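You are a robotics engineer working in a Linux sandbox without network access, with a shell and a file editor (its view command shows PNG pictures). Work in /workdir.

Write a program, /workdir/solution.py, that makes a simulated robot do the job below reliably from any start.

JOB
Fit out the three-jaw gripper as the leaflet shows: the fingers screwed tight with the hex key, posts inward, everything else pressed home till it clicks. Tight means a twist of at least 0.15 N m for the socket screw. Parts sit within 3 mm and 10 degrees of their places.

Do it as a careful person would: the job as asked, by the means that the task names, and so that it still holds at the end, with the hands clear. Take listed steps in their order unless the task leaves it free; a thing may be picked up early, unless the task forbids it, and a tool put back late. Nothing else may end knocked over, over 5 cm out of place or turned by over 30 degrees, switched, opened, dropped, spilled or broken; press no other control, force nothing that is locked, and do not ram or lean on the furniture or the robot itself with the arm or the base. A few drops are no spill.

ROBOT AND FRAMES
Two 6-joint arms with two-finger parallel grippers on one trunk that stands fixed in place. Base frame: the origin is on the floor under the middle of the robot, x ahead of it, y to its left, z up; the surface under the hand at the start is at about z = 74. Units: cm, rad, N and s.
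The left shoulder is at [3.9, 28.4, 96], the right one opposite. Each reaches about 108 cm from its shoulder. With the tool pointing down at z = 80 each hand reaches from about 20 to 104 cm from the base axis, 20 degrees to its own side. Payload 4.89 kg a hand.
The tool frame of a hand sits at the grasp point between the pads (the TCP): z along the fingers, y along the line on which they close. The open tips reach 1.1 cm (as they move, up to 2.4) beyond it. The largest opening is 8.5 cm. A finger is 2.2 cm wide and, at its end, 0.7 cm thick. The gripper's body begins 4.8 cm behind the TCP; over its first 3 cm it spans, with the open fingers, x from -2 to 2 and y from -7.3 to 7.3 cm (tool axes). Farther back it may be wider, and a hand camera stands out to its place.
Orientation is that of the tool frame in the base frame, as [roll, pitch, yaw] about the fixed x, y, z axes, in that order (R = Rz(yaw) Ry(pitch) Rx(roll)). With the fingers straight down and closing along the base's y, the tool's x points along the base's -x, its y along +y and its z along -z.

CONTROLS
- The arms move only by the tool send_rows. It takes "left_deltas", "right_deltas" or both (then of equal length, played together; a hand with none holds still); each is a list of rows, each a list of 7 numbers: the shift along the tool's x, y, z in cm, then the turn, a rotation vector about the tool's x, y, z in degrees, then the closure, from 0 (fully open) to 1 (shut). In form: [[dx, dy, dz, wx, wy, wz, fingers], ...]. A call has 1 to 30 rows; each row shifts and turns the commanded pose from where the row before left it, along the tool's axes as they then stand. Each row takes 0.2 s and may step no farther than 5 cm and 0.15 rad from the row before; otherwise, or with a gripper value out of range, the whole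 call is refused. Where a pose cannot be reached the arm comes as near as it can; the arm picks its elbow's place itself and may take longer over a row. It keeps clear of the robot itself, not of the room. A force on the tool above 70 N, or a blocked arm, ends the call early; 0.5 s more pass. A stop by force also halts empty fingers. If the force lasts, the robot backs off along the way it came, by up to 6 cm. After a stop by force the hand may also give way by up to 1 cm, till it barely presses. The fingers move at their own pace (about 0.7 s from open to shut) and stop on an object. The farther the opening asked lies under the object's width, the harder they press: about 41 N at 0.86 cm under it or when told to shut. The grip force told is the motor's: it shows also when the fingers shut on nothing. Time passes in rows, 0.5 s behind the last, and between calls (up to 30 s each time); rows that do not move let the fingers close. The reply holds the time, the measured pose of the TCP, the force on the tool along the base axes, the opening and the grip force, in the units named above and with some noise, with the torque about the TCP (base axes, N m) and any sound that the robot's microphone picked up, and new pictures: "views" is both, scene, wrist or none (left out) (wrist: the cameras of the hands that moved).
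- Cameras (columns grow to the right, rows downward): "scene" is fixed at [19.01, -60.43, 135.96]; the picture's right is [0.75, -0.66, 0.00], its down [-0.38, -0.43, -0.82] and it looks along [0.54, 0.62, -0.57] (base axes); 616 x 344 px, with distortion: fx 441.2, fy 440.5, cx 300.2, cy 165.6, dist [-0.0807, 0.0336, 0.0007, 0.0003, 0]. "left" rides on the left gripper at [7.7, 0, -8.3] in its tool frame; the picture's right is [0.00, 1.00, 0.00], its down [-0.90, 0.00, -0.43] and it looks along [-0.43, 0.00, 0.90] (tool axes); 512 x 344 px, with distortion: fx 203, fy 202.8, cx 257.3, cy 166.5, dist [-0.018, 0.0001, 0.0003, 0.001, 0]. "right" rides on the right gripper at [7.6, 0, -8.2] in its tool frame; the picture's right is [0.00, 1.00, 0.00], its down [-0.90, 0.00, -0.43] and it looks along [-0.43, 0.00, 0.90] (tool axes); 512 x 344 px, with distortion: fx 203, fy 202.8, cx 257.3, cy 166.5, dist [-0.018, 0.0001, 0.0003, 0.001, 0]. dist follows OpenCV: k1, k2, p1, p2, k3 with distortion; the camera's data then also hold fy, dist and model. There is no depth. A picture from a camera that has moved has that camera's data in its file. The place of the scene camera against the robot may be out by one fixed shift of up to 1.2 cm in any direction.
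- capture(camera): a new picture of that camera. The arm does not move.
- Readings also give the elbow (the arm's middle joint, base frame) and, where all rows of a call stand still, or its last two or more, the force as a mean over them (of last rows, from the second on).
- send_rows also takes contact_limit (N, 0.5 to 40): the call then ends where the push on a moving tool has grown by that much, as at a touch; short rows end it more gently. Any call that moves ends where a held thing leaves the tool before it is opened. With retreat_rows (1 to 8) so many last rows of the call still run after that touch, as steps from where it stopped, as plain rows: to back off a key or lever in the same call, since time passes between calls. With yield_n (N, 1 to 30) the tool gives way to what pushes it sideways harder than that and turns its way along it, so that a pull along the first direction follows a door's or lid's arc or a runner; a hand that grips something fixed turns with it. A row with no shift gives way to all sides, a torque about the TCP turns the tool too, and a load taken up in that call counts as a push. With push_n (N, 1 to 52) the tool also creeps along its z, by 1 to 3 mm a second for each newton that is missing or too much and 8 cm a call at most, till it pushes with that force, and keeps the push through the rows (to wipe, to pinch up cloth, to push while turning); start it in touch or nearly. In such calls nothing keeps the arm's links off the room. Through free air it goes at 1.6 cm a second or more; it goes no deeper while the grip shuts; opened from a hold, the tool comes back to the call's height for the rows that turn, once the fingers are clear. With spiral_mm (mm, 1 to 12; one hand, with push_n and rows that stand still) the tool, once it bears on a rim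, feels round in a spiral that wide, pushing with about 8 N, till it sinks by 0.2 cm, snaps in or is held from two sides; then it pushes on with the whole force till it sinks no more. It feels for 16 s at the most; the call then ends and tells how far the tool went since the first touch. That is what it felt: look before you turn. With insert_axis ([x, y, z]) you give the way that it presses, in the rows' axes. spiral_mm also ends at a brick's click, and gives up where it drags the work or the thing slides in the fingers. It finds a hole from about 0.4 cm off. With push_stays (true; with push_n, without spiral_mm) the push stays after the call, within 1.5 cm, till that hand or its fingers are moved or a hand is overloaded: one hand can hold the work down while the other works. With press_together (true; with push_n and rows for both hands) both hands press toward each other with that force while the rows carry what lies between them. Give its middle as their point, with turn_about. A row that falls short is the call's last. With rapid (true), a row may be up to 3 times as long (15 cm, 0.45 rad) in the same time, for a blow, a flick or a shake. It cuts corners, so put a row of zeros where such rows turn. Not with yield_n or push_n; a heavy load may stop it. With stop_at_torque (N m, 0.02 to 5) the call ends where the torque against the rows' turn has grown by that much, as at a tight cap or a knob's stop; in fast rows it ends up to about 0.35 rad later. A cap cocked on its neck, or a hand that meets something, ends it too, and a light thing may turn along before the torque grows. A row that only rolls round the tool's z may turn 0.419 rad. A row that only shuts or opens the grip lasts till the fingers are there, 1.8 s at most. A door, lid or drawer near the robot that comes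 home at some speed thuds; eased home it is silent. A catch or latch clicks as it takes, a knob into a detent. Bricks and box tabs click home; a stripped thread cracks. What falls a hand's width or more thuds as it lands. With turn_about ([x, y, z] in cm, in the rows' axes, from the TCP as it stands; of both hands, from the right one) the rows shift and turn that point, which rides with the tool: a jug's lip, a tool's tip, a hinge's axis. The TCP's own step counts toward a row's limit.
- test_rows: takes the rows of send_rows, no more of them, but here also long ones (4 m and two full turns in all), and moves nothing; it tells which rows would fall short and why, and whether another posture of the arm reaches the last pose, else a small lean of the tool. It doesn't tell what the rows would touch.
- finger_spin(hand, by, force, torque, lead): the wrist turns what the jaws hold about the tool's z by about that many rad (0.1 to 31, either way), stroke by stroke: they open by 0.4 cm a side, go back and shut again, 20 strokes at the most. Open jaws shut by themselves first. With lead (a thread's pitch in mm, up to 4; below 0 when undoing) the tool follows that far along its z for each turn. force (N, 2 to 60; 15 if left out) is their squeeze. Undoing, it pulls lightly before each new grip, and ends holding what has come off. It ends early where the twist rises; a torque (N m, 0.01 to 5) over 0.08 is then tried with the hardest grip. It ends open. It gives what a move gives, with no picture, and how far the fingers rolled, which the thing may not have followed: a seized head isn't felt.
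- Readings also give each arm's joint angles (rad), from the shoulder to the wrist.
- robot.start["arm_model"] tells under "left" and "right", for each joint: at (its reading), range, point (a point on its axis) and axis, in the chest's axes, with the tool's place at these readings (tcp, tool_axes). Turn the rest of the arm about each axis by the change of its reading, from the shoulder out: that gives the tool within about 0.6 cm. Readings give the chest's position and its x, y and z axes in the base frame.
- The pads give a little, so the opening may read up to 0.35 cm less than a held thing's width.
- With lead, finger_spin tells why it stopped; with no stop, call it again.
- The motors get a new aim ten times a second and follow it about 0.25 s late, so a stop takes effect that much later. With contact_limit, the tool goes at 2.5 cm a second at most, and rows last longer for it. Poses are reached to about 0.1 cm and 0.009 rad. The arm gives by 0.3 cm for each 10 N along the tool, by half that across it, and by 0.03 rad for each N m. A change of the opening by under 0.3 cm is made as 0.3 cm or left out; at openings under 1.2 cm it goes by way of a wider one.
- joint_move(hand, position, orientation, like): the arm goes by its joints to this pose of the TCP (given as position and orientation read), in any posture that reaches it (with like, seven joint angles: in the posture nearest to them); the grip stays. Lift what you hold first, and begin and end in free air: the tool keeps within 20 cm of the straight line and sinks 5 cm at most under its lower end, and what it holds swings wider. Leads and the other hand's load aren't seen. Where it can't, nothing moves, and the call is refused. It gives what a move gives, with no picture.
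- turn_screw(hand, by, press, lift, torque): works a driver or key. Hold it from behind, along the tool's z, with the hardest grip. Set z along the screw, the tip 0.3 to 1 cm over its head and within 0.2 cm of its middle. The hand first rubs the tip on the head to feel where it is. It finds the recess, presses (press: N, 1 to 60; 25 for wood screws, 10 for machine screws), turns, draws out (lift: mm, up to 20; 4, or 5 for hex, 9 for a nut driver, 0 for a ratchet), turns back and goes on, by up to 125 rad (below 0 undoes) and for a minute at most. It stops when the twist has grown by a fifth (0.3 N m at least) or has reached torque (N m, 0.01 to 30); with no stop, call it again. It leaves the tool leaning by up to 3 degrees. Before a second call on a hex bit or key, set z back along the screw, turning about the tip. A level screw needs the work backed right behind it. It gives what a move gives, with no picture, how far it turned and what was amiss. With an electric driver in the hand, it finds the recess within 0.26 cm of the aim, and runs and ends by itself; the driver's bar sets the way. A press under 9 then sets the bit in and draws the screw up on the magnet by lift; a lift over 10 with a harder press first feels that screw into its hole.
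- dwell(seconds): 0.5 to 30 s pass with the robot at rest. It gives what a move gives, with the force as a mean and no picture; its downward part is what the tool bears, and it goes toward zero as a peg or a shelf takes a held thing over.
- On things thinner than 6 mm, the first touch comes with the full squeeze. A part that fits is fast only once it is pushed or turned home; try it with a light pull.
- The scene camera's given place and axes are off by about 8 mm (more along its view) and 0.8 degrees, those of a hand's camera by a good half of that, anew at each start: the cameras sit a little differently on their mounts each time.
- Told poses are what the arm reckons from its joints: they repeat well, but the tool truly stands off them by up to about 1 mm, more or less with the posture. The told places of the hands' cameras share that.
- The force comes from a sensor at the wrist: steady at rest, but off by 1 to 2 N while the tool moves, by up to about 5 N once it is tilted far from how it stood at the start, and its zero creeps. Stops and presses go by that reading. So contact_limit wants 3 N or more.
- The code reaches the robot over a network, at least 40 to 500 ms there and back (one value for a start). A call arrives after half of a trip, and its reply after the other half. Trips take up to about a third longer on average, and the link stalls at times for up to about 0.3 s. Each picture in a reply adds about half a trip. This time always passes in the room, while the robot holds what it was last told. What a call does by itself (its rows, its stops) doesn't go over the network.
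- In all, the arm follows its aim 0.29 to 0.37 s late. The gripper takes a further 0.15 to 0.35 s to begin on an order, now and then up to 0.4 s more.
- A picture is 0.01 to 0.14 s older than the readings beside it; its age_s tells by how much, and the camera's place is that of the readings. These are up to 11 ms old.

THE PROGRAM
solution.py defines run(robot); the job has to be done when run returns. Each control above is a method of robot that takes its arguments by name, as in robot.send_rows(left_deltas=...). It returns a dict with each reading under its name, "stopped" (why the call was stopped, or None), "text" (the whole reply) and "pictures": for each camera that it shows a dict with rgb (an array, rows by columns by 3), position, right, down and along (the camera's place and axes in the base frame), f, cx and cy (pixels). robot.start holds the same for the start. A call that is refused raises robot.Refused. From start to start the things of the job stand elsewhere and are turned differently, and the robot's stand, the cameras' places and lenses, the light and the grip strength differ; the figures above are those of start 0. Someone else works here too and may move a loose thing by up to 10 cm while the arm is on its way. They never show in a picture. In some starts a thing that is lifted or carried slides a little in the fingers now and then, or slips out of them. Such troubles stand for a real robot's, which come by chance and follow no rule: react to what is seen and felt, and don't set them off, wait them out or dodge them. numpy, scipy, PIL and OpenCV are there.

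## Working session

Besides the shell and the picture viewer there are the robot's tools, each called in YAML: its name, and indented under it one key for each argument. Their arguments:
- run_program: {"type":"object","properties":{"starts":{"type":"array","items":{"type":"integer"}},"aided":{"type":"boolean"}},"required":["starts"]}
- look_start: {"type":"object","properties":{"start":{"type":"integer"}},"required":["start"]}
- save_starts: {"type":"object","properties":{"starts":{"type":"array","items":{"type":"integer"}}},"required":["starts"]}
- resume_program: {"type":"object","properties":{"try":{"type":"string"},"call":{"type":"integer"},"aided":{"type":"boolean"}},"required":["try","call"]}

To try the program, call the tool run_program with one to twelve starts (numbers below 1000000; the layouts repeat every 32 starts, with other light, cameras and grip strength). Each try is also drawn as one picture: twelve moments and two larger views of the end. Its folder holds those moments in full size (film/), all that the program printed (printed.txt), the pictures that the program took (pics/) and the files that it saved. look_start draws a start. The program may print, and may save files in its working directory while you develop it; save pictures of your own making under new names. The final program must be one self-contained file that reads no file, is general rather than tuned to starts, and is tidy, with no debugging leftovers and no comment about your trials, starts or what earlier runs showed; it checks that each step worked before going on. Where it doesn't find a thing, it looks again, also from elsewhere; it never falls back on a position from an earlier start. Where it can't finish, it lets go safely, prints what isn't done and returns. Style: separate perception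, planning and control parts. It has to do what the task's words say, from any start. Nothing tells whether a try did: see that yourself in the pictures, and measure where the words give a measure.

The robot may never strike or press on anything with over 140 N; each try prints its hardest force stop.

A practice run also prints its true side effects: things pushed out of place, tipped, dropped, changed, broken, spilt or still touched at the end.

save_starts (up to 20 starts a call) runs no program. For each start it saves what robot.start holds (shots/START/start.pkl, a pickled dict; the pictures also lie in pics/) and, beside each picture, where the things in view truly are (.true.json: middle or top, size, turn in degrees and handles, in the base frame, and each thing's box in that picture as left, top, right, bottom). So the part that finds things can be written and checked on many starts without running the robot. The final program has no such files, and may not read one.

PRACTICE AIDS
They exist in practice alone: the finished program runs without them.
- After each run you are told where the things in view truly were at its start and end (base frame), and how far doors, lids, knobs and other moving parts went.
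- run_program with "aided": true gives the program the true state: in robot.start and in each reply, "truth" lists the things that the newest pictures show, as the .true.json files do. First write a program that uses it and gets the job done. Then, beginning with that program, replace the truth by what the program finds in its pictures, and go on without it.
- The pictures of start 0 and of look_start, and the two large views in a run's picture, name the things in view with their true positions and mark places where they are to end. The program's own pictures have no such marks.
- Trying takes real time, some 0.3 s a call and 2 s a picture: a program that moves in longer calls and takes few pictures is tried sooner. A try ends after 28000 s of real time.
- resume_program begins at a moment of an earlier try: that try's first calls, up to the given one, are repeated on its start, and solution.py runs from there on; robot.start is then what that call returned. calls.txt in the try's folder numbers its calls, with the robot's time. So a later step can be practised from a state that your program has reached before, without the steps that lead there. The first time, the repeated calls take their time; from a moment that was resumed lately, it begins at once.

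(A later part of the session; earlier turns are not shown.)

```bash
cd /workdir; head -42 runs/006_start27/printed.txt
```

```text
right err [0.   0.02 0.02] 0.1 F [0.5, 0.3, 0.7] gap 8.53 t 2.4
zero [39.99, -29.98, 80.03] [3.141, 0.0, -3.141] [0.3, 0.5, 0.8] 8.53 3.6 None
zero [39.99, -29.98, 80.03] [3.141, 0.0, -3.141] [0.0, 0.2, 0.9] 8.53 4.7 None
zero [39.99, -29.98, 80.03] [3.141, 0.0, -3.141] [0.1, 0.2, 0.5] 8.53 5.8 None
zero [39.99, -29.98, 80.03] [3.141, 0.0, -3.141] [0.3, 0.1, 0.8] 8.53 7.0 None
dwell [39.99, -29.98, 80.03] [3.141, 0.0, -3.141] [0.4, 0.5, 0.7] 8.53 8.2 None
dwell [39.99, -29.98, 80.03] [3.141, 0.0, -3.141] [0.2, 0.2, 0.7] 8.53 9.6 None
x+.1 [40.08, -29.98, 80.05] [3.141, 0.0, -3.141] [-0.1, -0.4, 0.5] 8.53 10.7 None
x+.1 [40.19, -30.0, 80.06] [3.141, 0.0, -3.141] [-0.1, -0.2, 0.2] 8.53 11.9 None
x+.1 [40.31, -30.01, 80.06] [3.141, 0.0, -3.141] [0.5, 0.1, 0.6] 8.53 13.0 None
x+.1 [40.41, -29.94, 80.05] [3.141, 0.0, -3.141] [-0.4, -0.7, 0.6] 8.53 14.2 None
x+.1 [40.51, -29.95, 80.03] [3.141, 0.0, -3.141] [-0.1, -0.1, 1.1] 8.53 15.3 None
x+.1 [40.6, -29.95, 80.03] [3.141, 0.0, -3.141] [-0.2, 0.3, -0.2] 8.53 16.4 None
z+-1 [40.6, -29.95, 79.05] [3.141, 0.0, -3.141] [0.3, -0.3, 0.0] 8.53 17.6 None
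z+-1 [40.61, -29.96, 80.06] [3.141, 0.0, -3.141] [0.6, -0.1, -0.2] 8.53 18.7 None
z+-1 [40.63, -29.96, 79.06] [3.141, 0.0, -3.141] [0.8, 0.7, 0.3] 8.53 19.9 None
z+-1 [40.59, -29.97, 80.03] [3.141, 0.0, -3.141] [0.1, 0.1, -0.7] 8.53 21.0 None
z+-1 [40.62, -29.96, 79.04] [3.141, 0.0, -3.141] [0.6, -0.1, 0.4] 8.53 22.1 None
z+-1 [40.58, -29.95, 80.1] [3.141, 0.0, -3.141] [0.6, 0.0, 0.1] 8.53 23.3 None
z+-1,still [40.59, -29.96, 79.08] [3.141, 0.0, -3.141] [0.1, 0.2, -0.1] 8.53 25.0 None
z+-1,still [40.6, -29.94, 80.04] [3.141, 0.0, -3.141] [0.2, 0.3, -0.4] 8.53 26.8 None
z+-1,still [40.62, -29.95, 79.05] [3.141, 0.0, -3.141] [-0.3, 0.2, 0.7] 8.53 28.5 None
z+-1,still [40.62, -29.95, 80.08] [3.141, 0.0, -3.141] [-0.3, -0.7, -0.2] 8.53 30.3 None
x+.02 [40.62, -29.95, 80.08] [3.141, 0.0, -3.141] [-0.4, -0.5, -0.2] 8.53 31.5 None
x+.02 [40.62, -29.95, 80.08] [3.141, 0.0, -3.141] [-0.4, -0.6, 0.0] 8.53 32.6 None
x+.02 [40.62, -29.95, 80.08] [3.141, 0.0, -3.141] [-0.3, -0.5, -0.1] 8.53 33.8 None
x+.02 [40.72, -29.97, 80.08] [3.141, 0.0, -3.141] [0.2, -0.1, 0.2] 8.53 34.9 None
right err [-0.02  0.   -0.04] 0.15 F [-0.1, 0.9, 0.1] gap 0.0 t 36.8
touch [39.97, -30.02, 76.4] [-3.14, 0.0, -3.141] [0.4, 0.3, 1.0] 0.0 41.7 stopped in row 11 (right hand): the force on the tool changed by as much as was asked; the commanded pose now lies on the row's line, as far along as the tool got
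dw [39.97, -30.02, 76.4] [-3.14, 0.002, -3.141] [0.4, 0.3, 0.8] 0.0 43.0 None
right err [-0.04  0.01 -0.04] 0.15 F [0.6, 0.1, -1.2] gap 1.68 t 44.8
touch [39.99, -30.02, 76.43] [3.141, 0.0, -3.141] [0.3, 0.3, 0.0] 1.68 49.5 stopped in row 11 (right hand): the force on the tool changed by as much as was asked; the commanded pose now lies on the row's line, as far along as the tool got
dw [39.98, -30.02, 76.43] [-3.14, 0.002, -3.141] [0.2, 0.1, -0.2] 1.68 50.8 None
right err [-0.01  0.01  0.  ] 0.29 F [0.3, -0.3, -0.1] gap 3.39 t 52.6
touch [40.04, -29.99, 76.32] [3.141, -0.005, -3.142] [0.9, -0.5, 0.7] 3.39 57.7 stopped in row 13 (right hand): the force on the tool changed by as much as was asked; the commanded pose now lies on the row's line, as far along as the tool got
dw [40.03, -29.99, 76.32] [3.141, -0.005, -3.142] [0.6, -0.7, 0.6] 3.39 59.0 None
right err [-0.08 -0.02 -0.06] 0.2 F [0.3, -0.5, -0.5] gap 6.0 t 60.9
touch [40.01, -30.03, 75.88] [-3.142, 0.003, 3.142] [0.2, 0.1, -0.3] 6.0 66.9 stopped in row 17 (right hand): the force on the tool changed by as much as was asked; the commanded pose now lies on the row's line, as far along as the tool got
dw [40.01, -30.03, 75.88] [-3.14, 0.003, 3.142] [0.0, -0.3, 0.2] 6.0 68.2 None
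clock: 66.9
left_position: [55.85, 28.37, 107.17]
left_orientation: [3.141, 0.0, -3.136]
```

```bash
cd /workdir; sed -n '43,90p' runs/006_start27/printed.txt | cut -c1-600 | grep -v -E "left_|chest|elbow"
```

```text
right_position: [40.01, -30.03, 75.88]
right_orientation: [-3.142, 0.003, 3.142]
right_wrist_force: [0.2, 0.1, -0.3]
right_torque: [0.0, 0.02, 0.01]
right_finger_gap: 6.0
right_gripper_force: 0.3
right_joint angles: [-0.042, 0.255, 0.0, 2.557, 2.813, 1.571, -0.042]
right joints allow a turn about the tool's z of: [2.967, -2.967]
stopped in row 17 (right hand): the force on the tool changed by as much as was asked; the commanded pose now lies on the row's line, as far along as the tool got
push [40.02, -29.98, 75.9] [-3.142, 0.002, -3.14] [-3.9, -0.3, 21.2] 5.83 70.1 None
clock: 70.1
right_position: [40.02, -29.98, 75.9]
right_orientation: [-3.142, 0.002, -3.14]
right_wrist_force: [-3.9, -0.3, 21.2]
right_mean force: [-3.53, -0.29, 19.08]
right_torque: [0.14, 0.24, 0.04]
right_finger_gap: 5.83
right_gripper_force: 6.4
right_joint angles: [-0.04, 0.255, 0.0, 2.555, 2.81, 1.571, -0.042]
right joints allow a turn about the tool's z of: [2.967, -2.967]
up [39.96, -29.98, 79.08] [-3.142, 0.002, 3.142] [-0.6, 0.0, -0.2] 5.97 71.4 stopped in row 2 (right hand): the held thing left the tool; the commanded pose is now the measured one
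{'stopped': None, 'text': 'right hand would fall short: row 1 (row 1: joint 3 at its end (1 is at the shoulder); short by 42.2 cm and 0.0 rad; no clear posture reaches the last pose from here)', 'right hand would fall short': 'row 1 (row 1: joint 3 at its end (1 is at the shoulder); short by 42.2 cm and 0.0 rad; no clear posture reaches the last pose from here)', 'truth': [{'name': 'gripper finger', 'centre': [52.9, -21.1, 76.3], 'size': [5.2, 2.0, 4.6], 'yaw': 13.0, 'tilt': 0, 'foot_top_z': [74.0, 78.6]}, {'name': 'gripper finger', 'centre': [62.2, -13.8, 76.3], 'size': [5.2, 2.0, 4.6], 'yaw'
taken
```

```bash
cd /workdir; cat > lib1.py <<'E'
import numpy as np, cv2, pickle
from scipy.spatial.transform import Rotation as Rot
DOWN=np.array([[-1.,0,0],[0,1,0],[0,0,-1]])
def Rz(a): return Rot.from_rotvec([0,0,np.radians(a)]).as_matrix()
def Ry(a): return Rot.from_rotvec([0,np.radians(a),0]).as_matrix()
def Rx(a): return Rot.from_rotvec([np.radians(a),0,0]).as_matrix()
def tool(yaw=0,pitch=0,roll=0): return Rz(yaw)@Ry(-pitch)@Rx(roll)@DOWN
def wrap(a): return (a+180)%360-180
CAMP=np.array([7.65,0,-8.25]); CAMA=np.array([-0.43,0,0.903]); UP=np.array([0,0,1.])
SIDE={'left':1,'right':-1}; OTHER={'left':'right','right':'left'}
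LOG=open('log.txt','w')
def log(*a): print(*a,file=LOG,flush=True)
def clo(gap): return float(np.clip(1-gap/8.5,0,1))
class Ctl:
    def __init__(s,robot):
        s.r=robot; s.last=robot.start; s.grip={h:(1. if s.last[h+'_gripper_force']>10 else clo(s.last[h+'_finger_gap'])) for h in SIDE}; s.cmd={h:s.pose(h) for h in SIDE}; s.D=[]
    def pose(s,h):
        return np.array(s.last[h+'_position'],float),Rot.from_euler('xyz',s.last[h+'_orientation']).as_matrix()
    def rows(s,h,way,step,ang):
        p,R=s.cmd[h]; rows=[]
        for (q,Q) in way:
            q=np.array(q,float)
            rv=Rot.from_matrix(R.T@Q).as_rotvec()
            n=max(1,int(np.ceil(max(np.linalg.norm(q-p)/step,np.linalg.norm(rv)/ang)-1e-6)))
            d=(q-p)/n
            for i in range(n):
                rows.append([float(x) for x in list(R.T@d)+list(np.degrees(rv/n))+[s.grip[h]]])
                R=R@Rot.from_rotvec(rv/n).as_matrix()
            p=q
        return rows
    def show(s,tag,hs):
        r=s.last
        for h in hs:
            p,R=s.pose(h);q,Q=s.cmd[h]
            log(tag,h[0],'p',np.round(p,2).tolist(),'e',np.round(p-q,2).tolist(),round(np.degrees(Rot.from_matrix(R.T@Q).magnitude()),2),'F',r[h+'_wrist_force'],'gap',r[h+'_finger_gap'],r[h+'_gripper_force'],'t',r['clock'])
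        extra=[l for l in r['text'].split('\n') if not l.startswith(('clock','left_','right_','chest','left joints','right joints'))]
        if extra: log('    >>',extra)
    def move(s,ways,step=4.5,ang=0.14,views='none',tag='',**kw):
        rows={h:s.rows(h,w,step,ang) for h,w in ways.items()}
        n=max(map(len,rows.values()))
        for h in rows: rows[h]+=[[0]*6+[s.grip[h]]]*(n-len(rows[h]))
        for i in range(0,n,30):
            s.last=s.r.send_rows(**{h+'_deltas':r[i:i+30] for h,r in rows.items()},views=views if i+30>=n else 'none',**kw)
            if s.last['stopped']: break
        for h,w in ways.items(): s.cmd[h]=(np.array(w[-1][0],float),w[-1][1])
        s.show(tag,ways)
        if s.last['stopped'] or 'push_n' in kw:
            for h in ways: s.cmd[h]=s.pose(h)
        if views!='none': s.D.append((tag,s.last))
        return s.last
    def go(s,h,q,Q=None,**kw): return s.move({h:[(q,s.cmd[h][1] if Q is None else Q)]},**kw)
    def rel(s,h,d,**kw): return s.go(h,s.cmd[h][0]+np.array(d),**kw)
    def jaw(s,h,gap,**kw):
        s.grip[h]=clo(gap); return s.move({h:[s.cmd[h]]},tag='jaw',**kw)
    def snap(s,h,tag=''):
        r=s.r.capture(camera=h); d=dict(s.last); d['pictures']=r['pictures']; d['truth']=r.get('truth'); s.D.append((tag,d)); return r
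    def save(s): pickle.dump(s.D,open('data.pkl','wb'))
    def truth(s,name,near):
        c=[t for t in s.D[-1][1]['truth'] if name in t['name']]
        t=min(c,key=lambda t:np.linalg.norm(np.array(t['centre'][:2])-near[:2])) if c else None
        if t: log('  truth',t['name'],t['centre'],t['yaw'],t['tilt'])
        return t
def yaws(a,b):
    n=max(1,int(np.ceil(abs(b-a)/90))); return [a+(b-a)*(i+1)/n for i in range(n)]
M=np.array([40,0,97.])
def vpose(h,yaw): return Rx(-45*SIDE[h])@tool(yaw)
def pick_hand(c,A,centre,yaw,L,hold_from,deep,zaxis,dia):
    """A takes the part from hold_from cm (from head) on; B then takes deep cm of the head"""
    B=OTHER[A]; a=Rz(yaw)@[1,0,0]; head=np.array([centre[0],centre[1],74+zaxis])-a*L/2
    ty=wrap(yaw) if abs(wrap(yaw))<=90 else wrap(yaw+180); Q=tool(ty)
    p=head+a*(hold_from+1.1); p[2]=76.5
    c.grip[A]=clo(dia+1.4)
    c.move({A:[(np.r_[c.cmd[A][0][:2],95],tool()),(p+UP*15,Q),(p+UP*4,Q)],B:[([40,35*SIDE[B],100],tool())]},views='wrist',tag='above')
    c.go(A,p,step=1,tag='down'); c.jaw(A,0,views='wrist')
    hA=Q.T@(head-p); aA=Q.T@a
    zB=vpose(B,0)[:,2]
    QA=[vpose(A,y) for y in (90,-90)]; QA=max(QA,key=lambda q:(q@aA)@zB); QB=vpose(B,0)
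    pA=M-QA@hA; pB=M+zB*(deep-2.4)
    c.grip[B]=clo(dia+1.6)
    c.move({A:[(p+UP*3,Q),(p+UP*16,Q),(pA-QA[:,2]*3,QA),(pA,QA)]},views='wrist',tag='present')
    c.move({B:[(pB-zB*10,QB),(pB-zB*3.5,QB)]},views='wrist',tag='near')
    c.go(B,pB,step=1,tag='reach'); c.jaw(B,0,views='wrist'); c.jaw(A,dia+1.5)
    c.go(A,pA-QA[:,2]*3-zB*-1,views='wrist',tag='left it'); c.snap(B,'inB')
    c.move({A:[(pA-QA[:,2]*10,QA),([40,35*SIDE[A],100],tool())]},tag='park')
    return B
FX=np.array([52.5,-3.0,0])
E
cat lib1.py > solution.py; cat >> solution.py <<'E'
def run(robot):
    c=Ctl(robot)
    try:
        B=pick_hand(c,'right',[37.8,3.1],-94,2.7,1.3,1.05,0.5,1.0)
        hole=FX+[4.5,0,81.4]; tip=2.4+2.7-1.05
        c.move({B:[(hole+UP*(tip+6),tool()),(hole+UP*(tip+0.5),tool())]},views='wrist',tag='over'); c.truth('dowel',hole)
        for dx,dy in [(0.3,0),(0.2,0),(0.15,0),(0.1,0),(-0.2,0),(-0.15,0),(-0.1,0),(0,0.15),(0,0.1),(0,-0.15),(0,-0.1),(0,0)]:
            log('--- offset',dx,dy)
            c.go(B,hole+[dx,dy,tip+0.3],tool())
            c.rel(B,[0,0,-1.0],step=0.1,contact_limit=6,tag='probe')
            c.go(B,np.r_[c.pose(B)[0][:2],hole[2]+tip+0.5],tag='up')
        c.go(B,hole+[0,0,tip+0.3],tool())
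        c.rel(B,[0,0,-2.0],step=0.1,contact_limit=6,tag='probe')
        c.move({B:[c.cmd[B]]*5},push_n=15,tag='push15')
        c.move({B:[c.cmd[B]]*5},push_n=30,tag='push30',views='wrist');c.truth('dowel',hole)
        c.jaw(B,2.5); c.rel(B,[0,0,4],views='wrist');c.truth('dowel',hole)
    finally: c.save()
E
cat > dump.py <<'E'
import pickle,sys,cv2,os,glob
for f in glob.glob('v/d*.png'): os.remove(f)
D=pickle.load(open(sys.argv[1]+'/data.pkl','rb'))
o=[]
for i,(t,r) in enumerate(D):
    for h,p in r.get('pictures',{}).items():
        cv2.imwrite(f'v/d{i:02d}_{h}.png',p['rgb'][...,::-1]); o.append(f'{i}{h[0]}:{t}')
print(' '.join(o))
E
```

```text
(no output)
```

run_program:
  starts: [27]
  aided: true

```text
start 27: the program ran to its end; ended at 100 s after 54 calls; force stops 0; side effects: none; picture: runs/007_start27/film.png
truly, at the start (base frame, cm): gripper finger middle [52.9, -21.1, 76.3], turned 13.0 degrees; gripper finger middle [62.2, -13.8, 76.3], turned -107.0 degrees; gripper finger middle [42.5, -18.5, 76.3], turned 80.0 degrees; brass pusher middle [31.7, -0.9, 75.2], turned 178.0 degrees; blue air coupling middle [30.7, 5.6, 74.8], turned -108.0 degrees; red air coupling middle [48.0, 31.2, 74.8], turned -58.0 degrees; dowel pin middle [57.3, 9.1, 74.5], turned 3.0 degrees; dowel pin middle [57.3, -11.6, 75.0], turned -66.0 degrees; dowel pin middle [37.8, 3.1, 74.5], turned -94.0 degrees; socket screw middle [64.0, 30.5, 74.5], turned 178.0 degrees; socket screw middle [32.1, 22.0, 74.5], turned 157.0 degrees; socket screw middle [60.0, 26.1, 74.5], turned 128.0 degrees; orange finger pad middle [44.8, 8.6, 74.9], turned 117.0 degrees; orange finger pad middle [62.8, -2.4, 74.9], turned 166.0 degrees; orange finger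 pad middle [61.6, 3.0, 74.9], turned -6.0 degrees; screw holder middle [54.0, 18.5, 74.8], turned -90.0 degrees
truly, at the end (base frame, cm): gripper finger middle [52.9, -21.1, 76.3], turned 13.0 degrees; gripper finger middle [62.2, -13.8, 76.3], turned -107.0 degrees; gripper finger middle [42.5, -18.5, 76.3], turned 80.0 degrees; brass pusher middle [31.7, -0.9, 75.2], turned 178.0 degrees; blue air coupling middle [30.7, 5.6, 74.8], turned -108.0 degrees; dowel pin middle [57.3, 9.1, 74.5], turned 3.0 degrees; dowel pin middle [57.3, -11.6, 75.0], turned -66.0 degrees; dowel pin middle [57.0, -3.0, 81.3], turned -86.0 degrees; socket screw middle [64.0, 30.5, 74.5], turned 178.0 degrees; socket screw middle [60.0, 26.1, 74.5], turned 128.0 degrees; orange finger pad middle [44.8, 8.6, 74.9], turned 117.0 degrees; orange finger pad middle [62.8, -2.4, 74.9], turned 166.0 degrees; orange finger pad middle [61.6, 3.0, 74.9], turned -6.0 degrees; gripper leaflet middle [76.6, -2.6, 87.3], turned -86.0 degrees; tee-handle hex key middle [56.4, -39.8, 79.5], turned -35.0 degrees; screw holder middle [54.0, 18.5, 74.8], turned -90.0 degrees
```

```bash
cd /workdir; R=$(ls -d runs/*/ | tail -1); grep -v -E "^( l|up )" $R/log.txt | cut -c1-260 | sed 's/the commanded pose now lies.*//; s/the force on the tool changed by as much as was asked//'; python3 dump.py $R
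```

```text
above r p [37.69, 2.02, 80.44] e [-0.04, -0.03, -0.06] 0.25 F [-0.3, -0.1, 0.5] gap 2.44 0.0 t 4.4
above l p [40.01, 34.98, 99.99] e [0.01, -0.02, -0.01] 0.32 F [0.1, 0.0, 0.0] gap 8.53 0.1 t 4.4
down r p [37.71, 1.99, 76.43] e [-0.02, -0.06, -0.07] 0.21 F [0.1, -0.1, 0.7] gap 2.44 0.1 t 6.4
jaw r p [37.71, 2.0, 76.44] e [-0.02, -0.05, -0.06] 0.21 F [0.0, 0.4, 0.0] gap 0.99 36.9 t 8.2
present r p [39.99, -3.11, 96.67] e [-0.01, 0.0, -0.05] 0.05 F [3.8, -3.3, 1.0] gap 0.99 36.6 t 11.5
near l p [39.96, 3.45, 100.47] e [-0.04, 0.02, 0.04] 0.18 F [-0.8, -0.4, -0.6] gap 2.55 0.0 t 14.4
reach l p [40.02, 0.94, 97.93] e [0.02, -0.01, -0.02] 0.04 F [-1.1, -0.7, -0.7] gap 2.55 0.2 t 16.3
jaw l p [40.03, 0.95, 97.93] e [0.03, -0.0, -0.02] 0.04 F [-1.1, -0.6, -0.7] gap 0.99 36.5 t 18.0
jaw r p [39.99, -3.11, 96.67] e [-0.01, 0.0, -0.05] 0.12 F [2.5, -2.7, 0.6] gap 2.52 0.0 t 19.9
left it r p [40.03, -5.92, 98.07] e [0.03, 0.02, -0.06] 0.11 F [4.3, -2.3, 0.5] gap 2.52 0.1 t 21.0
park r p [40.04, -35.02, 100.02] e [0.04, -0.02, 0.02] 0.15 F [-0.1, 0.5, -0.4] gap 2.52 0.1 t 25.6
over l p [56.99, -3.01, 85.93] e [-0.01, -0.01, -0.02] 0.24 F [0.5, -0.4, 0.7] gap 0.99 36.6 t 28.1
  truth dowel pin [57.0, -3.1, 83.3] -87.0 180
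--- offset 0.3 0
probe l p [57.31, -3.07, 85.38] e [0.01, -0.07, 0.63] 0.21 F [0.1, -0.3, 1.3] gap 0.99 36.5 t 31.9
    >> ["stopped in row 9 (left hand): ; 
--- offset 0.2 0
probe l p [57.15, -2.98, 85.25] e [-0.05, 0.02, 0.5] 0.34 F [-0.2, -0.5, 0.8] gap 0.99 36.4 t 36.9
    >> ["stopped in row 9 (left hand): ; 
--- offset 0.15 0
probe l p [57.14, -2.97, 85.22] e [-0.01, 0.03, 0.47] 0.21 F [-0.5, -0.5, 0.8] gap 0.99 36.7 t 42.0
    >> ["stopped in row 10 (left hand): ; 
--- offset 0.1 0
probe l p [57.12, -2.98, 85.2] e [0.02, 0.02, 0.45] 0.21 F [-0.4, 0.0, 1.0] gap 0.99 36.7 t 47.2
    >> ["stopped in row 10 (left hand): ; 
--- offset -0.2 0
probe l p [56.9, -3.03, 85.27] e [0.1, -0.03, 0.52] 0.29 F [0.7, -0.2, 1.3] gap 0.99 36.8 t 52.1
    >> ["stopped in row 9 (left hand): ; 
--- offset -0.15 0
probe l p [56.73, -3.01, 85.38] e [-0.12, -0.01, 0.63] 0.29 F [-0.1, -0.8, 1.3] gap 0.99 36.6 t 56.9
    >> ["stopped in row 9 (left hand): ; 
--- offset -0.1 0
probe l p [56.99, -2.99, 85.17] e [0.09, 0.01, 0.42] 0.2 F [0.6, -0.5, 1.2] gap 0.99 37.1 t 61.9
    >> ["stopped in row 10 (left hand): ; 
--- offset 0 0.15
probe l p [56.97, -2.91, 85.22] e [-0.03, -0.06, 0.47] 0.29 F [0.8, -0.1, 1.1] gap 0.99 36.8 t 66.7
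    >> ["stopped in row 8 (left hand): ; 
--- offset 0 0.1
probe l p [56.97, -2.88, 85.24] e [-0.03, 0.02, 0.49] 0.25 F [0.6, -1.1, 0.4] gap 0.99 36.8 t 71.8
    >> ["stopped in row 10 (left hand): ; 
--- offset 0 -0.15
probe l p [56.97, -3.03, 85.21] e [-0.03, 0.12, 0.46] 0.25 F [0.5, -0.2, 0.7] gap 0.99 36.6 t 76.8
    >> ["stopped in row 10 (left hand): ; 
--- offset 0 -0.1
probe l p [57.05, -3.12, 85.24] e [0.05, -0.02, 0.49] 0.54 F [0.3, -0.2, 0.7] gap 0.99 37.2 t 81.8
    >> ["stopped in row 9 (left hand): ; 
--- offset 0 0
probe l p [57.0, -3.04, 85.18] e [0.0, -0.04, 0.43] 0.29 F [0.6, 0.0, 1.2] gap 0.99 36.6 t 86.9
    >> ["stopped in row 10 (left hand): ; 
probe l p [57.01, -3.01, 85.14] e [0.01, -0.01, 1.39] 0.2 F [0.4, 0.2, 0.5] gap 0.99 36.3 t 92.3
    >> ["stopped in row 11 (left hand): ; 
push15 l p [57.04, -3.0, 83.91] e [0.03, 0.01, -1.23] 0.34 F [-1.4, 1.7, 14.6] gap 0.99 36.7 t 94.3
push30 l p [57.05, -2.99, 83.84] e [0.01, 0.01, -0.07] 0.11 F [-4.2, 3.9, 29.9] gap 0.99 37.1 t 96.2
  truth dowel pin [57.0, -3.0, 81.3] -86.0 180
jaw l p [57.15, -3.0, 83.84] e [0.1, -0.01, 0.0] 0.0 F [-0.1, -0.6, 0.6] gap 2.55 0.0 t 98.3
  truth dowel pin [57.0, -3.0, 81.3] -86.0 180
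0r:above 0l:above 1r:jaw 2r:present 3l:near 4l:jaw 5r:left it 6l:inB 7l:over 8l:push30 9l:
```

```bash
cd /workdir; cat > crop.py <<'E'
import sys,cv2,numpy as np
# crop.py out scale cols x0 y0 x1 y1 files...  (coords in the turned picture)
out,s,cols=sys.argv[1],float(sys.argv[2]),int(sys.argv[3]); x0,y0,x1,y1=map(int,sys.argv[4:8])
ims=[]
for f in sys.argv[8:]:
    im=cv2.imread(f)[::-1,::-1][y0:y1,x0:x1].copy()
    im=cv2.resize(im,None,fx=s,fy=s,interpolation=cv2.INTER_CUBIC)
    cv2.putText(im,f.split('/')[-1],(3,14),0,0.5,(0,255,255),1); ims.append(im)
while len(ims)%cols: ims.append(np.zeros_like(ims[0]))
cv2.imwrite(out,np.vstack([np.hstack(ims[i:i+cols]) for i in range(0,len(ims),cols)]))
E
python3 crop.py v/a.png 2.4 4 176 80 336 260 v/d00_right.png v/d01_right.png v/d02_right.png v/d03_left.png v/d05_right.png v/d06_left.png v/d07_left.png v/d09_left.png; grep -n -i -E "click|sound" runs/007_start27/log.txt
```

```text
(no output)
```

View /workdir/v/a.png

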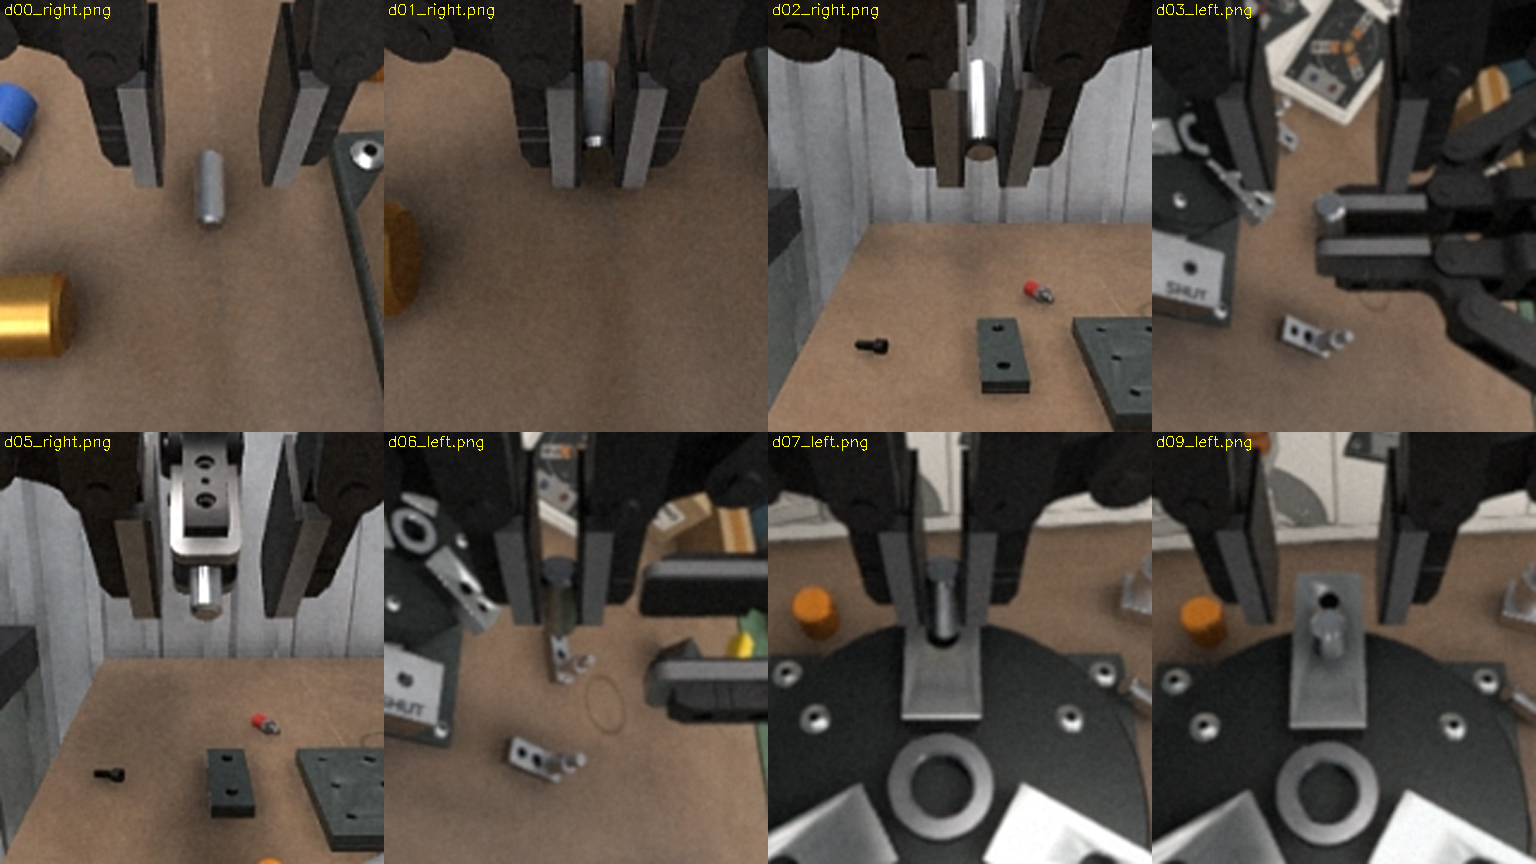

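```bash
cd /workdir; python3 - <<'E'
s=open('lib1.py').read()
s=s.replace("""        if extra: log('    >>',extra)""","""        extra=[e.replace('the commanded pose now lies on the row\\'s line, as far along as the tool got','').replace('the force on the tool changed by as much as was asked','touch') for e in extra]
        odd={k:v for k,v in r.items() if k not in ('text','pictures','truth','stopped','clock') and not k.startswith('chest') and not k.endswith(('position','orientation','wrist_force','torque','finger_gap','gripper_force','joint angles','elbow','mean force',"z of"))}
        if extra or odd: log('    >>',extra,odd)""")
s+='''
def sync(c,h): c.cmd[h]=(c.pose(h)[0],c.cmd[h][1])
def top_press(c,h,top,Q,forces=(10,20,35)):
    c.go(h,top+UP*(2.4+0.6),Q,tag='over top'); c.jaw(h,0)
    c.rel(h,[0,0,-1.5],step=0.15,contact_limit=3,tag='touch top')
    for f in forces: c.move({h:[c.cmd[h]]*4},push_n=f,tag=f'top{f}')
    c.rel(h,[0,0,4],Q=Q,views='wrist',tag='off'); sync(c,h)
def insert(c,B,hole,tip,name,yaw=0,forces=(8,15,25,35),gap=3):
    Q=tool(yaw)
    c.move({B:[(hole+UP*(tip+6),Q),(hole+UP*(tip+0.5),Q)]},views='wrist',tag='over'); c.truth(name,hole)
    c.rel(B,[0,0,-3.0],step=0.15,contact_limit=4,tag='probe')
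    log('depth',hole[2]+tip-c.pose(B)[0][2])
    for f in forces:
        c.move({B:[c.cmd[B]]*4},push_n=f,tag=f'push{f}'); log('depth',round(hole[2]+tip-c.pose(B)[0][2],2))
    c.jaw(B,gap); c.rel(B,[0,0,4],Q=Q,views='wrist');c.truth(name,hole); sync(c,B)
'''
open('lib1.py','w').write(s)
E
cat lib1.py > solution.py; cat >> solution.py <<'E'
def run(robot):
    c=Ctl(robot)
    try:
        hole=FX+[4.5,0,81.4]
        top_press(c,'left',hole+UP*1.25,tool()); c.truth('dowel',hole)
        c.rel('left',[0,0,8])
        B=pick_hand(c,'left',[48.0,31.2],-58,3.6,1.7,1.4,0.8,1.8)
        hole=FX+[-7.9,-2.4,78.0]; insert(c,B,hole,2.4+3.6-1.4,'red',gap=3.2)
        top_press(c,B,hole+UP*2.6,tool()); c.truth('red',hole); c.rel(B,[0,0,10])
        B=pick_hand(c,'right',[31.7,-0.9],178,3.4,1.7,1.4,1.2,2.4)
        hole=FX+[0,0,81.4]; insert(c,B,hole,2.4+3.4-1.4,'pusher',gap=3.8)
        top_press(c,B,hole+UP*2.1,tool()); c.truth('pusher',hole); c.rel(B,[0,0,10])
    finally: c.save()
E
tail -2 runs/007_start27/calls.txt
```

```text
53 98.3 s send_rows
54 99.5 s send_rows
```

resume_program:
  try: "007_start27"
  call: 54
  aided: true

```text
start 27: the program ran to its end; ended at 223 s after 62 calls; force stops 0; side effects: none; picture: runs/008_start27/film.png
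truly, at the start (base frame, cm): gripper finger middle [52.9, -21.1, 76.3], turned 13.0 degrees; gripper finger middle [62.2, -13.8, 76.3], turned -107.0 degrees; gripper finger middle [42.5, -18.5, 76.3], turned 80.0 degrees; brass pusher middle [31.7, -0.9, 75.2], turned 178.0 degrees; blue air coupling middle [30.7, 5.6, 74.8], turned -108.0 degrees; red air coupling middle [48.0, 31.2, 74.8], turned -58.0 degrees; dowel pin middle [57.3, 9.1, 74.5], turned 3.0 degrees; dowel pin middle [57.3, -11.6, 75.0], turned -66.0 degrees; dowel pin middle [37.8, 3.1, 74.5], turned -94.0 degrees; socket screw middle [64.0, 30.5, 74.5], turned 178.0 degrees; socket screw middle [32.1, 22.0, 74.5], turned 157.0 degrees; socket screw middle [60.0, 26.1, 74.5], turned 128.0 degrees; orange finger pad middle [44.8, 8.6, 74.9], turned 117.0 degrees; orange finger pad middle [62.8, -2.4, 74.9], turned 166.0 degrees; orange finger pad middle [61.6, 3.0, 74.9], turned -6.0 degrees; screw holder middle [54.0, 18.5, 74.8], turned -90.0 degrees
truly, at the end (base frame, cm): gripper finger middle [52.9, -21.1, 76.3], turned 13.0 degrees; gripper finger middle [62.2, -13.8, 76.3], turned -107.0 degrees; gripper finger middle [42.5, -18.5, 76.3], turned 80.0 degrees; brass pusher middle [52.5, -3.0, 81.9], turned -91.0 degrees; blue air coupling middle [30.7, 5.6, 74.8], turned -108.0 degrees; red air coupling middle [44.6, -5.4, 78.6], turned 88.0 degrees; dowel pin middle [57.3, 9.1, 74.5], turned 3.0 degrees; dowel pin middle [57.3, -11.6, 75.0], turned -66.0 degrees; dowel pin middle [57.0, -3.0, 81.3], turned -86.0 degrees; socket screw middle [64.0, 30.5, 74.5], turned 178.0 degrees; socket screw middle [60.0, 26.1, 74.5], turned 128.0 degrees; orange finger pad middle [44.8,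 8.6, 74.9], turned 117.0 degrees; orange finger pad middle [62.8, -2.4, 74.9], turned 166.0 degrees; orange finger pad middle [61.6, 3.0, 74.9], turned -6.0 degrees; tee-handle hex key middle [56.4, -39.8, 79.5], turned -35.0 degrees; gripper leaflet middle [76.6, -2.6, 87.3], turned -86.0 degrees
```

```bash
cd /workdir; R=$(ls -d runs/*/ | tail -1); grep -v -E "^(above|down|present|near|reach|left it|park|over top|off)" $R/log.txt | cut -c1-260 | sed 's/ e \[[^]]*\]//'; python3 dump.py $R
```

```text
jaw l p [56.99, -3.06, 85.66] 0.12 F [-0.1, -0.5, 0.5] gap 0.0 29.6 t 102.4
touch top l p [56.98, -3.04, 85.08] 0.12 F [-0.3, -0.5, 1.4] gap 0.0 29.3 t 104.4
    >> ['stopped in row 6 (left hand): touch; '] {'stopped in row 6 (left hand)': "the force on the tool changed by as much as was asked; the commanded pose now lies on the row's line, as far along as the tool got"}
top10 l p [56.99, -3.05, 85.07] 0.11 F [-1.9, 1.1, 9.4] gap 0.0 26.6 t 106.1
top20 l p [56.99, -3.05, 85.07] 0.13 F [-4.5, 2.6, 20.0] gap 0.0 27.0 t 107.9
top35 l p [56.99, -3.05, 85.06] 0.06 F [-7.8, 5.3, 35.2] gap 0.0 26.6 t 109.6
  truth dowel pin [57.0, -3.0, 81.3] -86.0 180
 l p [56.99, -2.94, 95.53] 0.32 F [0.1, -0.5, -0.4] gap 0.0 29.5 t 112.3
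jaw l p [48.64, 30.34, 76.46] 0.44 F [0.2, -0.3, 0.6] gap 1.8 37.1 t 119.5
jaw r p [39.93, -0.7, 97.75] 0.18 F [3.8, -2.3, 1.4] gap 1.59 37.0 t 132.0
jaw l p [40.1, 3.17, 96.24] 0.42 F [-0.7, -1.3, -0.4] gap 3.31 0.1 t 133.9
over r p [44.52, -5.34, 83.06] 0.27 F [0.6, -0.2, -0.2] gap 1.59 37.2 t 142.3
  truth red air coupling [44.6, -5.3, 80.3] 89.0 0
probe r p [44.51, -5.39, 82.4] 0.27 F [0.0, -0.2, 0.4] gap 1.59 36.8 t 144.6
    >> ['stopped in row 7 (right hand): touch; '] {'stopped in row 7 (right hand)': "the force on the tool changed by as much as was asked; the commanded pose now lies on the row's line, as far along as the tool got"}
depth 0.19999999999998863
push8 r p [44.51, -5.38, 82.16] 0.0 F [-0.1, -1.0, 6.6] gap 1.59 36.7 t 146.3
depth 0.44
push15 r p [44.51, -5.38, 81.85] 0.06 F [-2.3, -1.6, 12.4] gap 1.59 36.8 t 148.1
depth 0.75
push25 r p [44.6, -5.37, 81.28] 0.23 F [-2.9, -1.6, 16.2] gap 1.59 36.8 t 149.8
    >> ['heard: snap'] {'heard': 'snap'}
depth 1.32
push35 r p [44.58, -5.38, 80.9] 0.0 F [-6.9, -4.8, 32.5] gap 1.59 36.3 t 151.6
depth 1.7
jaw r p [44.59, -5.38, 80.9] 0.14 F [0.5, 0.4, 0.4] gap 3.16 0.1 t 154.0
 r p [44.62, -5.38, 83.62] 0.4 F [0.2, -1.0, -0.2] gap 3.16 0.1 t 155.1
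  truth red air coupling [44.6, -5.4, 78.6] 88.0 1
jaw r p [44.62, -5.37, 83.61] 0.43 F [0.1, -0.7, -0.4] gap 0.0 30.2 t 158.1
touch top r p [44.59, -5.39, 82.78] 0.43 F [-0.2, 0.1, 1.9] gap 0.0 29.8 t 160.5
    >> ['stopped in row 8 (right hand): touch; '] {'stopped in row 8 (right hand)': "the force on the tool changed by as much as was asked; the commanded pose now lies on the row's line, as far along as the tool got"}
top10 r p [44.59, -5.39, 82.78] 0.0 F [-1.6, -1.4, 9.1] gap 0.0 26.9 t 162.2
top20 r p [44.59, -5.37, 82.77] 0.0 F [-4.5, -2.9, 21.6] gap 0.0 27.2 t 163.9
top35 r p [44.59, -5.37, 82.77] 0.13 F [-6.7, -4.6, 34.2] gap 0.0 26.6 t 165.7
  truth red air coupling [44.6, -5.4, 78.6] 88.0 0
 r p [44.62, -5.4, 95.41] 0.31 F [-0.7, 0.1, 0.5] gap 0.0 30.0 t 168.5
jaw r p [30.46, -0.94, 76.61] 0.24 F [0.6, 0.7, 0.2] gap 2.35 36.7 t 174.6
jaw l p [40.12, 0.79, 97.64] 0.29 F [-0.1, -0.6, -0.1] gap 2.41 36.6 t 186.2
jaw r p [39.92, -2.88, 95.94] 0.41 F [3.4, -2.7, 0.1] gap 3.92 0.2 t 187.9
over l p [52.57, -2.91, 86.12] 0.66 F [-0.1, -0.1, 0.5] gap 2.41 36.9 t 196.2
  truth brass pusher [52.4, -2.9, 83.6] -91.0 1
probe l p [52.65, -2.98, 85.36] 0.61 F [1.1, -1.2, 0.7] gap 2.41 36.9 t 198.8
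    >> ['stopped in row 8 (left hand): touch; '] {'stopped in row 8 (left hand)': "the force on the tool changed by as much as was asked; the commanded pose now lies on the row's line, as far along as the tool got"}
depth 0.44000000000001194
push8 l p [52.62, -2.98, 84.74] 0.29 F [3.2, -0.6, 0.7] gap 2.41 36.7 t 200.5
depth 1.06
push15 l p [52.63, -3.03, 84.51] 0.0 F [0.3, 1.9, 15.2] gap 2.41 37.2 t 202.2
depth 1.29
push25 l p [52.69, -2.98, 84.35] 0.11 F [-1.4, 3.8, 22.4] gap 2.41 36.8 t 204.0
    >> ['heard: snap'] {'heard': 'snap'}
depth 1.45
push35 l p [52.69, -2.99, 83.8] 0.0 F [-0.8, 4.7, 33.0] gap 2.41 36.9 t 205.8
depth 2.0
jaw l p [52.69, -2.99, 83.8] 0.0 F [0.0, 0.2, 0.7] gap 3.8 0.0 t 208.2
 l p [52.56, -2.95, 86.3] 0.24 F [0.2, -0.1, -0.1] gap 3.8 0.1 t 209.4
  truth brass pusher [52.5, -3.0, 81.9] -91.0 0
jaw l p [52.45, -2.92, 86.53] 0.27 F [0.6, -0.1, -0.1] gap 0.0 30.1 t 212.5
touch top l p [52.48, -2.96, 86.02] 0.24 F [0.4, 0.2, 1.4] gap 0.0 27.2 t 214.5
    >> ['stopped in row 6 (left hand): touch; '] {'stopped in row 6 (left hand)': "the force on the tool changed by as much as was asked; the commanded pose now lies on the row's line, as far along as the tool got"}
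top10 l p [52.47, -2.96, 86.01] 0.0 F [-1.6, 1.7, 9.4] gap 0.0 26.5 t 216.2
top20 l p [52.47, -2.96, 86.01] 0.11 F [-3.5, 3.2, 18.5] gap 0.0 26.8 t 218.0
top35 l p [52.47, -2.96, 86.0] 0.0 F [-6.8, 5.7, 34.0] gap 0.0 26.5 t 219.7
  truth brass pusher [52.5, -3.0, 81.9] -91.0 0
 l p [52.5, -2.96, 98.46] 0.24 F [0.8, -0.6, 0.2] gap 0.0 29.6 t 222.5
0l:off 1r:above 1l:above 2l:jaw 3l:present 4r:near 5r:jaw 6l:left it 7r:inB 8r:over 9r: 10r:off 11r:above 11l:above 12r:jaw 13r:present 14l:near 15l:jaw 16r:left it 17l:inB 18l:over 19l: 20l:off
```

```bash
cd /workdir; python3 - <<'E'
s=open('lib1.py').read()
s=s.replace("if extra or odd: log('    >>',extra,odd)","if extra: log('    >>',extra)")
s=s.replace("def pick_hand(c,A,centre,yaw,L,hold_from,deep,zaxis,dia):","def pick_hand(c,A,centre,yaw,L,hold_from,deep,zaxis,dia,inspect=False):")
s=s.replace("""    c.move({B:[(pB-zB*10,QB),(pB-zB*3.5,QB)]}""","""    if inspect:
        T=M+zB*0.7; Qi=Rx(-45*SIDE[B])@tool(0,-40)
        c.move({B:[(pB-zB*10,QB)]}); 
        c.move({B:[(T-Qi@(CAMP+np.array([0.1,0,1])*7),Qi)]},views='wrist',tag='inspect head') if False else None
        c.move({B:[(T-QB@(CAMP+np.array([0.0,0,1])*6)+[-0,0,0]-zB*6,QB)]},views='wrist',tag='inspect head') if False else None
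    c.move({B:[(pB-zB*10,QB),(pB-zB*3.5,QB)]}""")
open('lib1.py','w').write(s)
E
cat lib1.py > solution.py; cat >> solution.py <<'E'
def close_look(c,h,T,yaw):
    Q=tool(yaw,-38); cam=np.array(T)+UP*5.0-Rz(yaw)@[0.5,0,0]
    p=cam-Q@CAMP
    c.move({h:[(p+UP*14,tool(yaw)),(p+UP*8,Q),(p,Q)]},views='wrist',tag='close'); c.rel(h,[0,0,14])
def run(robot):
    c=Ctl(robot)
    try:
        c.grip['left']=0
        c.go('left',[50,20,98],tool())
        close_look(c,'left',[64,30.5,74.5],90)
        c.go('left',[45,20,98],tool())
        close_look(c,'left',[30.7,5.6,74.8],-20)
        c.go('left',[45,20,98],tool())
        # second pin: put in an open place first
        c.grip['left']=clo(2.2)
        c.move({'left':[([57.3,9.1,92],tool(3)),([57.3,9.1,80],tool(3))]},views='wrist',tag='a'); c.rel('left',[0,0,-3.5],step=1); c.jaw('left',0)
        c.move({'left':[([57.3,9.1,92],tool(3)),([38,14,92],tool(3)),([38,14,77],tool(3))]}); c.rel('left',[0,0,-0.52],step=.3); c.jaw('left',2.5); c.rel('left',[0,0,14],views='wrist')
        t=c.truth('dowel',np.array([38,14]))
        c.grip['left']=0
        close_look(c,'left',t['centre'],90)
        c.go('left',[40,20,98],tool())
        B=pick_hand(c,'left',t['centre'],t['yaw']+180,2.7,1.3,0.95,0.5,1.0)
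        hole=FX+Rz(-120)@[4.5,0,81.4]; insert(c,B,hole,2.4+2.7-0.95,'dowel',yaw=-30,gap=2.2,forces=(8,12,16))
        top_press(c,B,hole+UP*1.5,tool(-30)); c.truth('dowel',hole); c.rel(B,[0,0,10])
    finally: c.save()
E
tail -1 runs/008_start27/calls.txt
```

```text
116 222.5 s send_rows
```

resume_program:
  try: "008_start27"
  call: 116
  aided: true

```text
start 27: the program ran to its end; ended at 321 s after 43 calls; force stops 2, the hardest at 70 N; side effects: gr dowel is still touched; picture: runs/009_start27/film.png
truly, at the start (base frame, cm): gripper finger middle [52.9, -21.1, 76.3], turned 13.0 degrees; gripper finger middle [62.2, -13.8, 76.3], turned -107.0 degrees; gripper finger middle [42.5, -18.5, 76.3], turned 80.0 degrees; brass pusher middle [31.7, -0.9, 75.2], turned 178.0 degrees; blue air coupling middle [30.7, 5.6, 74.8], turned -108.0 degrees; red air coupling middle [48.0, 31.2, 74.8], turned -58.0 degrees; dowel pin middle [57.3, 9.1, 74.5], turned 3.0 degrees; dowel pin middle [57.3, -11.6, 75.0], turned -66.0 degrees; dowel pin middle [37.8, 3.1, 74.5], turned -94.0 degrees; socket screw middle [64.0, 30.5, 74.5], turned 178.0 degrees; socket screw middle [32.1, 22.0, 74.5], turned 157.0 degrees; socket screw middle [60.0, 26.1, 74.5], turned 128.0 degrees; orange finger pad middle [44.8, 8.6, 74.9], turned 117.0 degrees; orange finger pad middle [62.8, -2.4, 74.9], turned 166.0 degrees; orange finger pad middle [61.6, 3.0, 74.9], turned -6.0 degrees; screw holder middle [54.0, 18.5, 74.8], turned -90.0 degrees
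truly, at the end (base frame, cm): gripper finger middle [52.9, -21.1, 76.3], turned 13.0 degrees; gripper finger middle [62.2, -13.8, 76.3], turned -107.0 degrees; gripper finger middle [42.5, -18.5, 76.3], turned 80.0 degrees; brass pusher middle [52.5, -3.0, 81.9], turned -91.0 degrees; blue air coupling middle [30.7, 5.6, 74.8], turned -108.0 degrees; red air coupling middle [44.6, -5.4, 78.6], turned 88.0 degrees; dowel pin middle [40.8, 35.0, 97.7], turned 0.0 degrees; dowel pin middle [57.3, -11.6, 75.0], turned -66.0 degrees; dowel pin middle [57.0, -3.0, 81.3], turned -86.0 degrees; socket screw middle [32.1, 22.0, 74.5], turned 157.0 degrees; socket screw middle [60.0, 26.1, 74.5], turned 128.0 degrees; orange finger pad middle [44.8, 8.6, 74.9], turned 117.0 degrees; orange finger pad middle [62.8, -2.4, 74.9], turned 166.0 degrees; orange finger pad middle [61.6, 3.0, 74.9], turned -6.0 degrees; coupling holder middle [43.0, 20.8, 74.6], turned -90.0 degrees; gripper leaflet middle [76.6, -2.6, 87.3], turned -86.0 degrees
```

```bash
cd /workdir; R=$(ls -d runs/*/ | tail -1); grep -v -E "^(above|down|present|near|reach|left it|park|over top|off| l p| r p|close|jaw)" $R/log.txt | cut -c1-260 | sed 's/ e \[[^]]*\]//'; python3 dump.py $R;  python3 crop.py v/a.png 2.6 3 156 150 356 344 v/d00_left.png v/d01_left.png v/d04_left.png
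```

```text
    >> ['the left forearm leant on something, up to 47 N', 'stops so far: 1', 'stopped in row 18 (left hand): the arm was blocked (forearm on something outside); the commanded pose is now the measured one']
    >> ['the left forearm leant on something, up to 30 N', 'stops so far: 2', 'stopped in row 4 (left hand): the arm was blocked; the commanded pose is now the measured one']
    >> ['the left forearm leant on something, up to 7 N', 'stops so far: 2']
    >> ['stops so far: 3, the hardest at 70 N', 'stopped in row 13 (left hand): the force on the tool passed its limit at 70 N (the readings are from after the stop); the commanded pose is now the measured one']
    >> ['stops so far: 3, the hardest at 70 N']
    >> ['stops so far: 3, the hardest at 70 N']
a l p [57.28, 9.1, 80.03] 0.27 F [0.6, -0.3, 1.0] gap 2.23 0.1 t 243.9
    >> ['stops so far: 3, the hardest at 70 N']
    >> ['stops so far: 3, the hardest at 70 N']
    >> ['stops so far: 3, the hardest at 70 N']
    >> ['stops so far: 3, the hardest at 70 N']
    >> ['stops so far: 3, the hardest at 70 N']
    >> ['stops so far: 3, the hardest at 70 N']
    >> ['stops so far: 3, the hardest at 70 N']
  truth dowel pin [38.0, 13.4, 74.5] -87.0 90
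    >> ['stops so far: 4, the hardest at 70 N', 'stopped in row 18 (left hand): the force on the tool passed its limit at 70 N (the readings are from after the stop); the commanded pose is now the measured one']
    >> ['stops so far: 4, the hardest at 70 N']
    >> ['stops so far: 4, the hardest at 70 N']
    >> ['stops so far: 4, the hardest at 70 N']
    >> ['stops so far: 4, the hardest at 70 N']
    >> ['stops so far: 4, the hardest at 70 N']
    >> ['stops so far: 4, the hardest at 70 N']
    >> ['stops so far: 4, the hardest at 70 N']
    >> ['stops so far: 4, the hardest at 70 N']
    >> ['stops so far: 4, the hardest at 70 N']
    >> ['stops so far: 4, the hardest at 70 N']
    >> ['stops so far: 4, the hardest at 70 N']
    >> ['stops so far: 4, the hardest at 70 N']
over r p [50.26, -6.8, 86.1] 0.26 F [0.9, 0.5, 0.7] gap 0.0 26.5 t 294.1
    >> ['stops so far: 4, the hardest at 70 N']
  truth dowel pin [57.0, -3.0, 81.3] -86.0 180
probe r p [50.21, -6.84, 83.8] 0.26 F [-0.1, 1.2, 1.0] gap 0.0 25.9 t 298.6
    >> ['stops so far: 4, the hardest at 70 N', 'stopped in row 17 (right hand): touch; ']
depth 1.7500000000000142
push8 r p [50.22, -6.84, 83.79] 0.11 F [-2.0, 0.4, 8.1] gap 0.0 26.7 t 300.3
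    >> ['stops so far: 4, the hardest at 70 N']
depth 1.76
push12 r p [50.21, -6.84, 83.79] 0.0 F [-3.0, -0.6, 13.0] gap 0.0 26.2 t 302.0
    >> ['stops so far: 4, the hardest at 70 N']
depth 1.76
push16 r p [50.21, -6.84, 83.79] 0.0 F [-3.6, -0.2, 15.6] gap 0.0 26.5 t 303.8
    >> ['stops so far: 4, the hardest at 70 N']
depth 1.76
    >> ['stops so far: 4, the hardest at 70 N']
    >> ['stops so far: 4, the hardest at 70 N']
  truth dowel pin [57.0, -3.0, 81.3] -86.0 180
    >> ['stops so far: 4, the hardest at 70 N']
    >> ['stops so far: 4, the hardest at 70 N']
touch top r p [50.28, -6.87, 84.38] 0.26 F [0.0, 0.3, -0.2] gap 0.0 30.0 t 312.8
    >> ['stops so far: 4, the hardest at 70 N']
top10 r p [50.27, -6.89, 83.77] 0.26 F [-2.7, -1.5, 14.0] gap 0.0 29.4 t 314.6
    >> ['stops so far: 4, the hardest at 70 N']
top20 r p [50.27, -6.89, 83.77] 0.0 F [-4.3, -2.0, 18.2] gap 0.0 29.9 t 316.4
    >> ['stops so far: 4, the hardest at 70 N']
top35 r p [50.27, -6.89, 83.77] 0.11 F [-8.0, -4.2, 35.2] gap 0.0 29.8 t 318.2
    >> ['stops so far: 4, the hardest at 70 N']
    >> ['stops so far: 4, the hardest at 70 N']
  truth dowel pin [57.0, -3.0, 81.3] -86.0 180
    >> ['stops so far: 4, the hardest at 70 N']
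0l:close 1l:close 2l:a 3l: 4l:close 5r:above 5l:above 6l:jaw 7l:present 8r:near 9r:jaw 10l:left it 11r:inB 12r:over 13r: 14r:off
```

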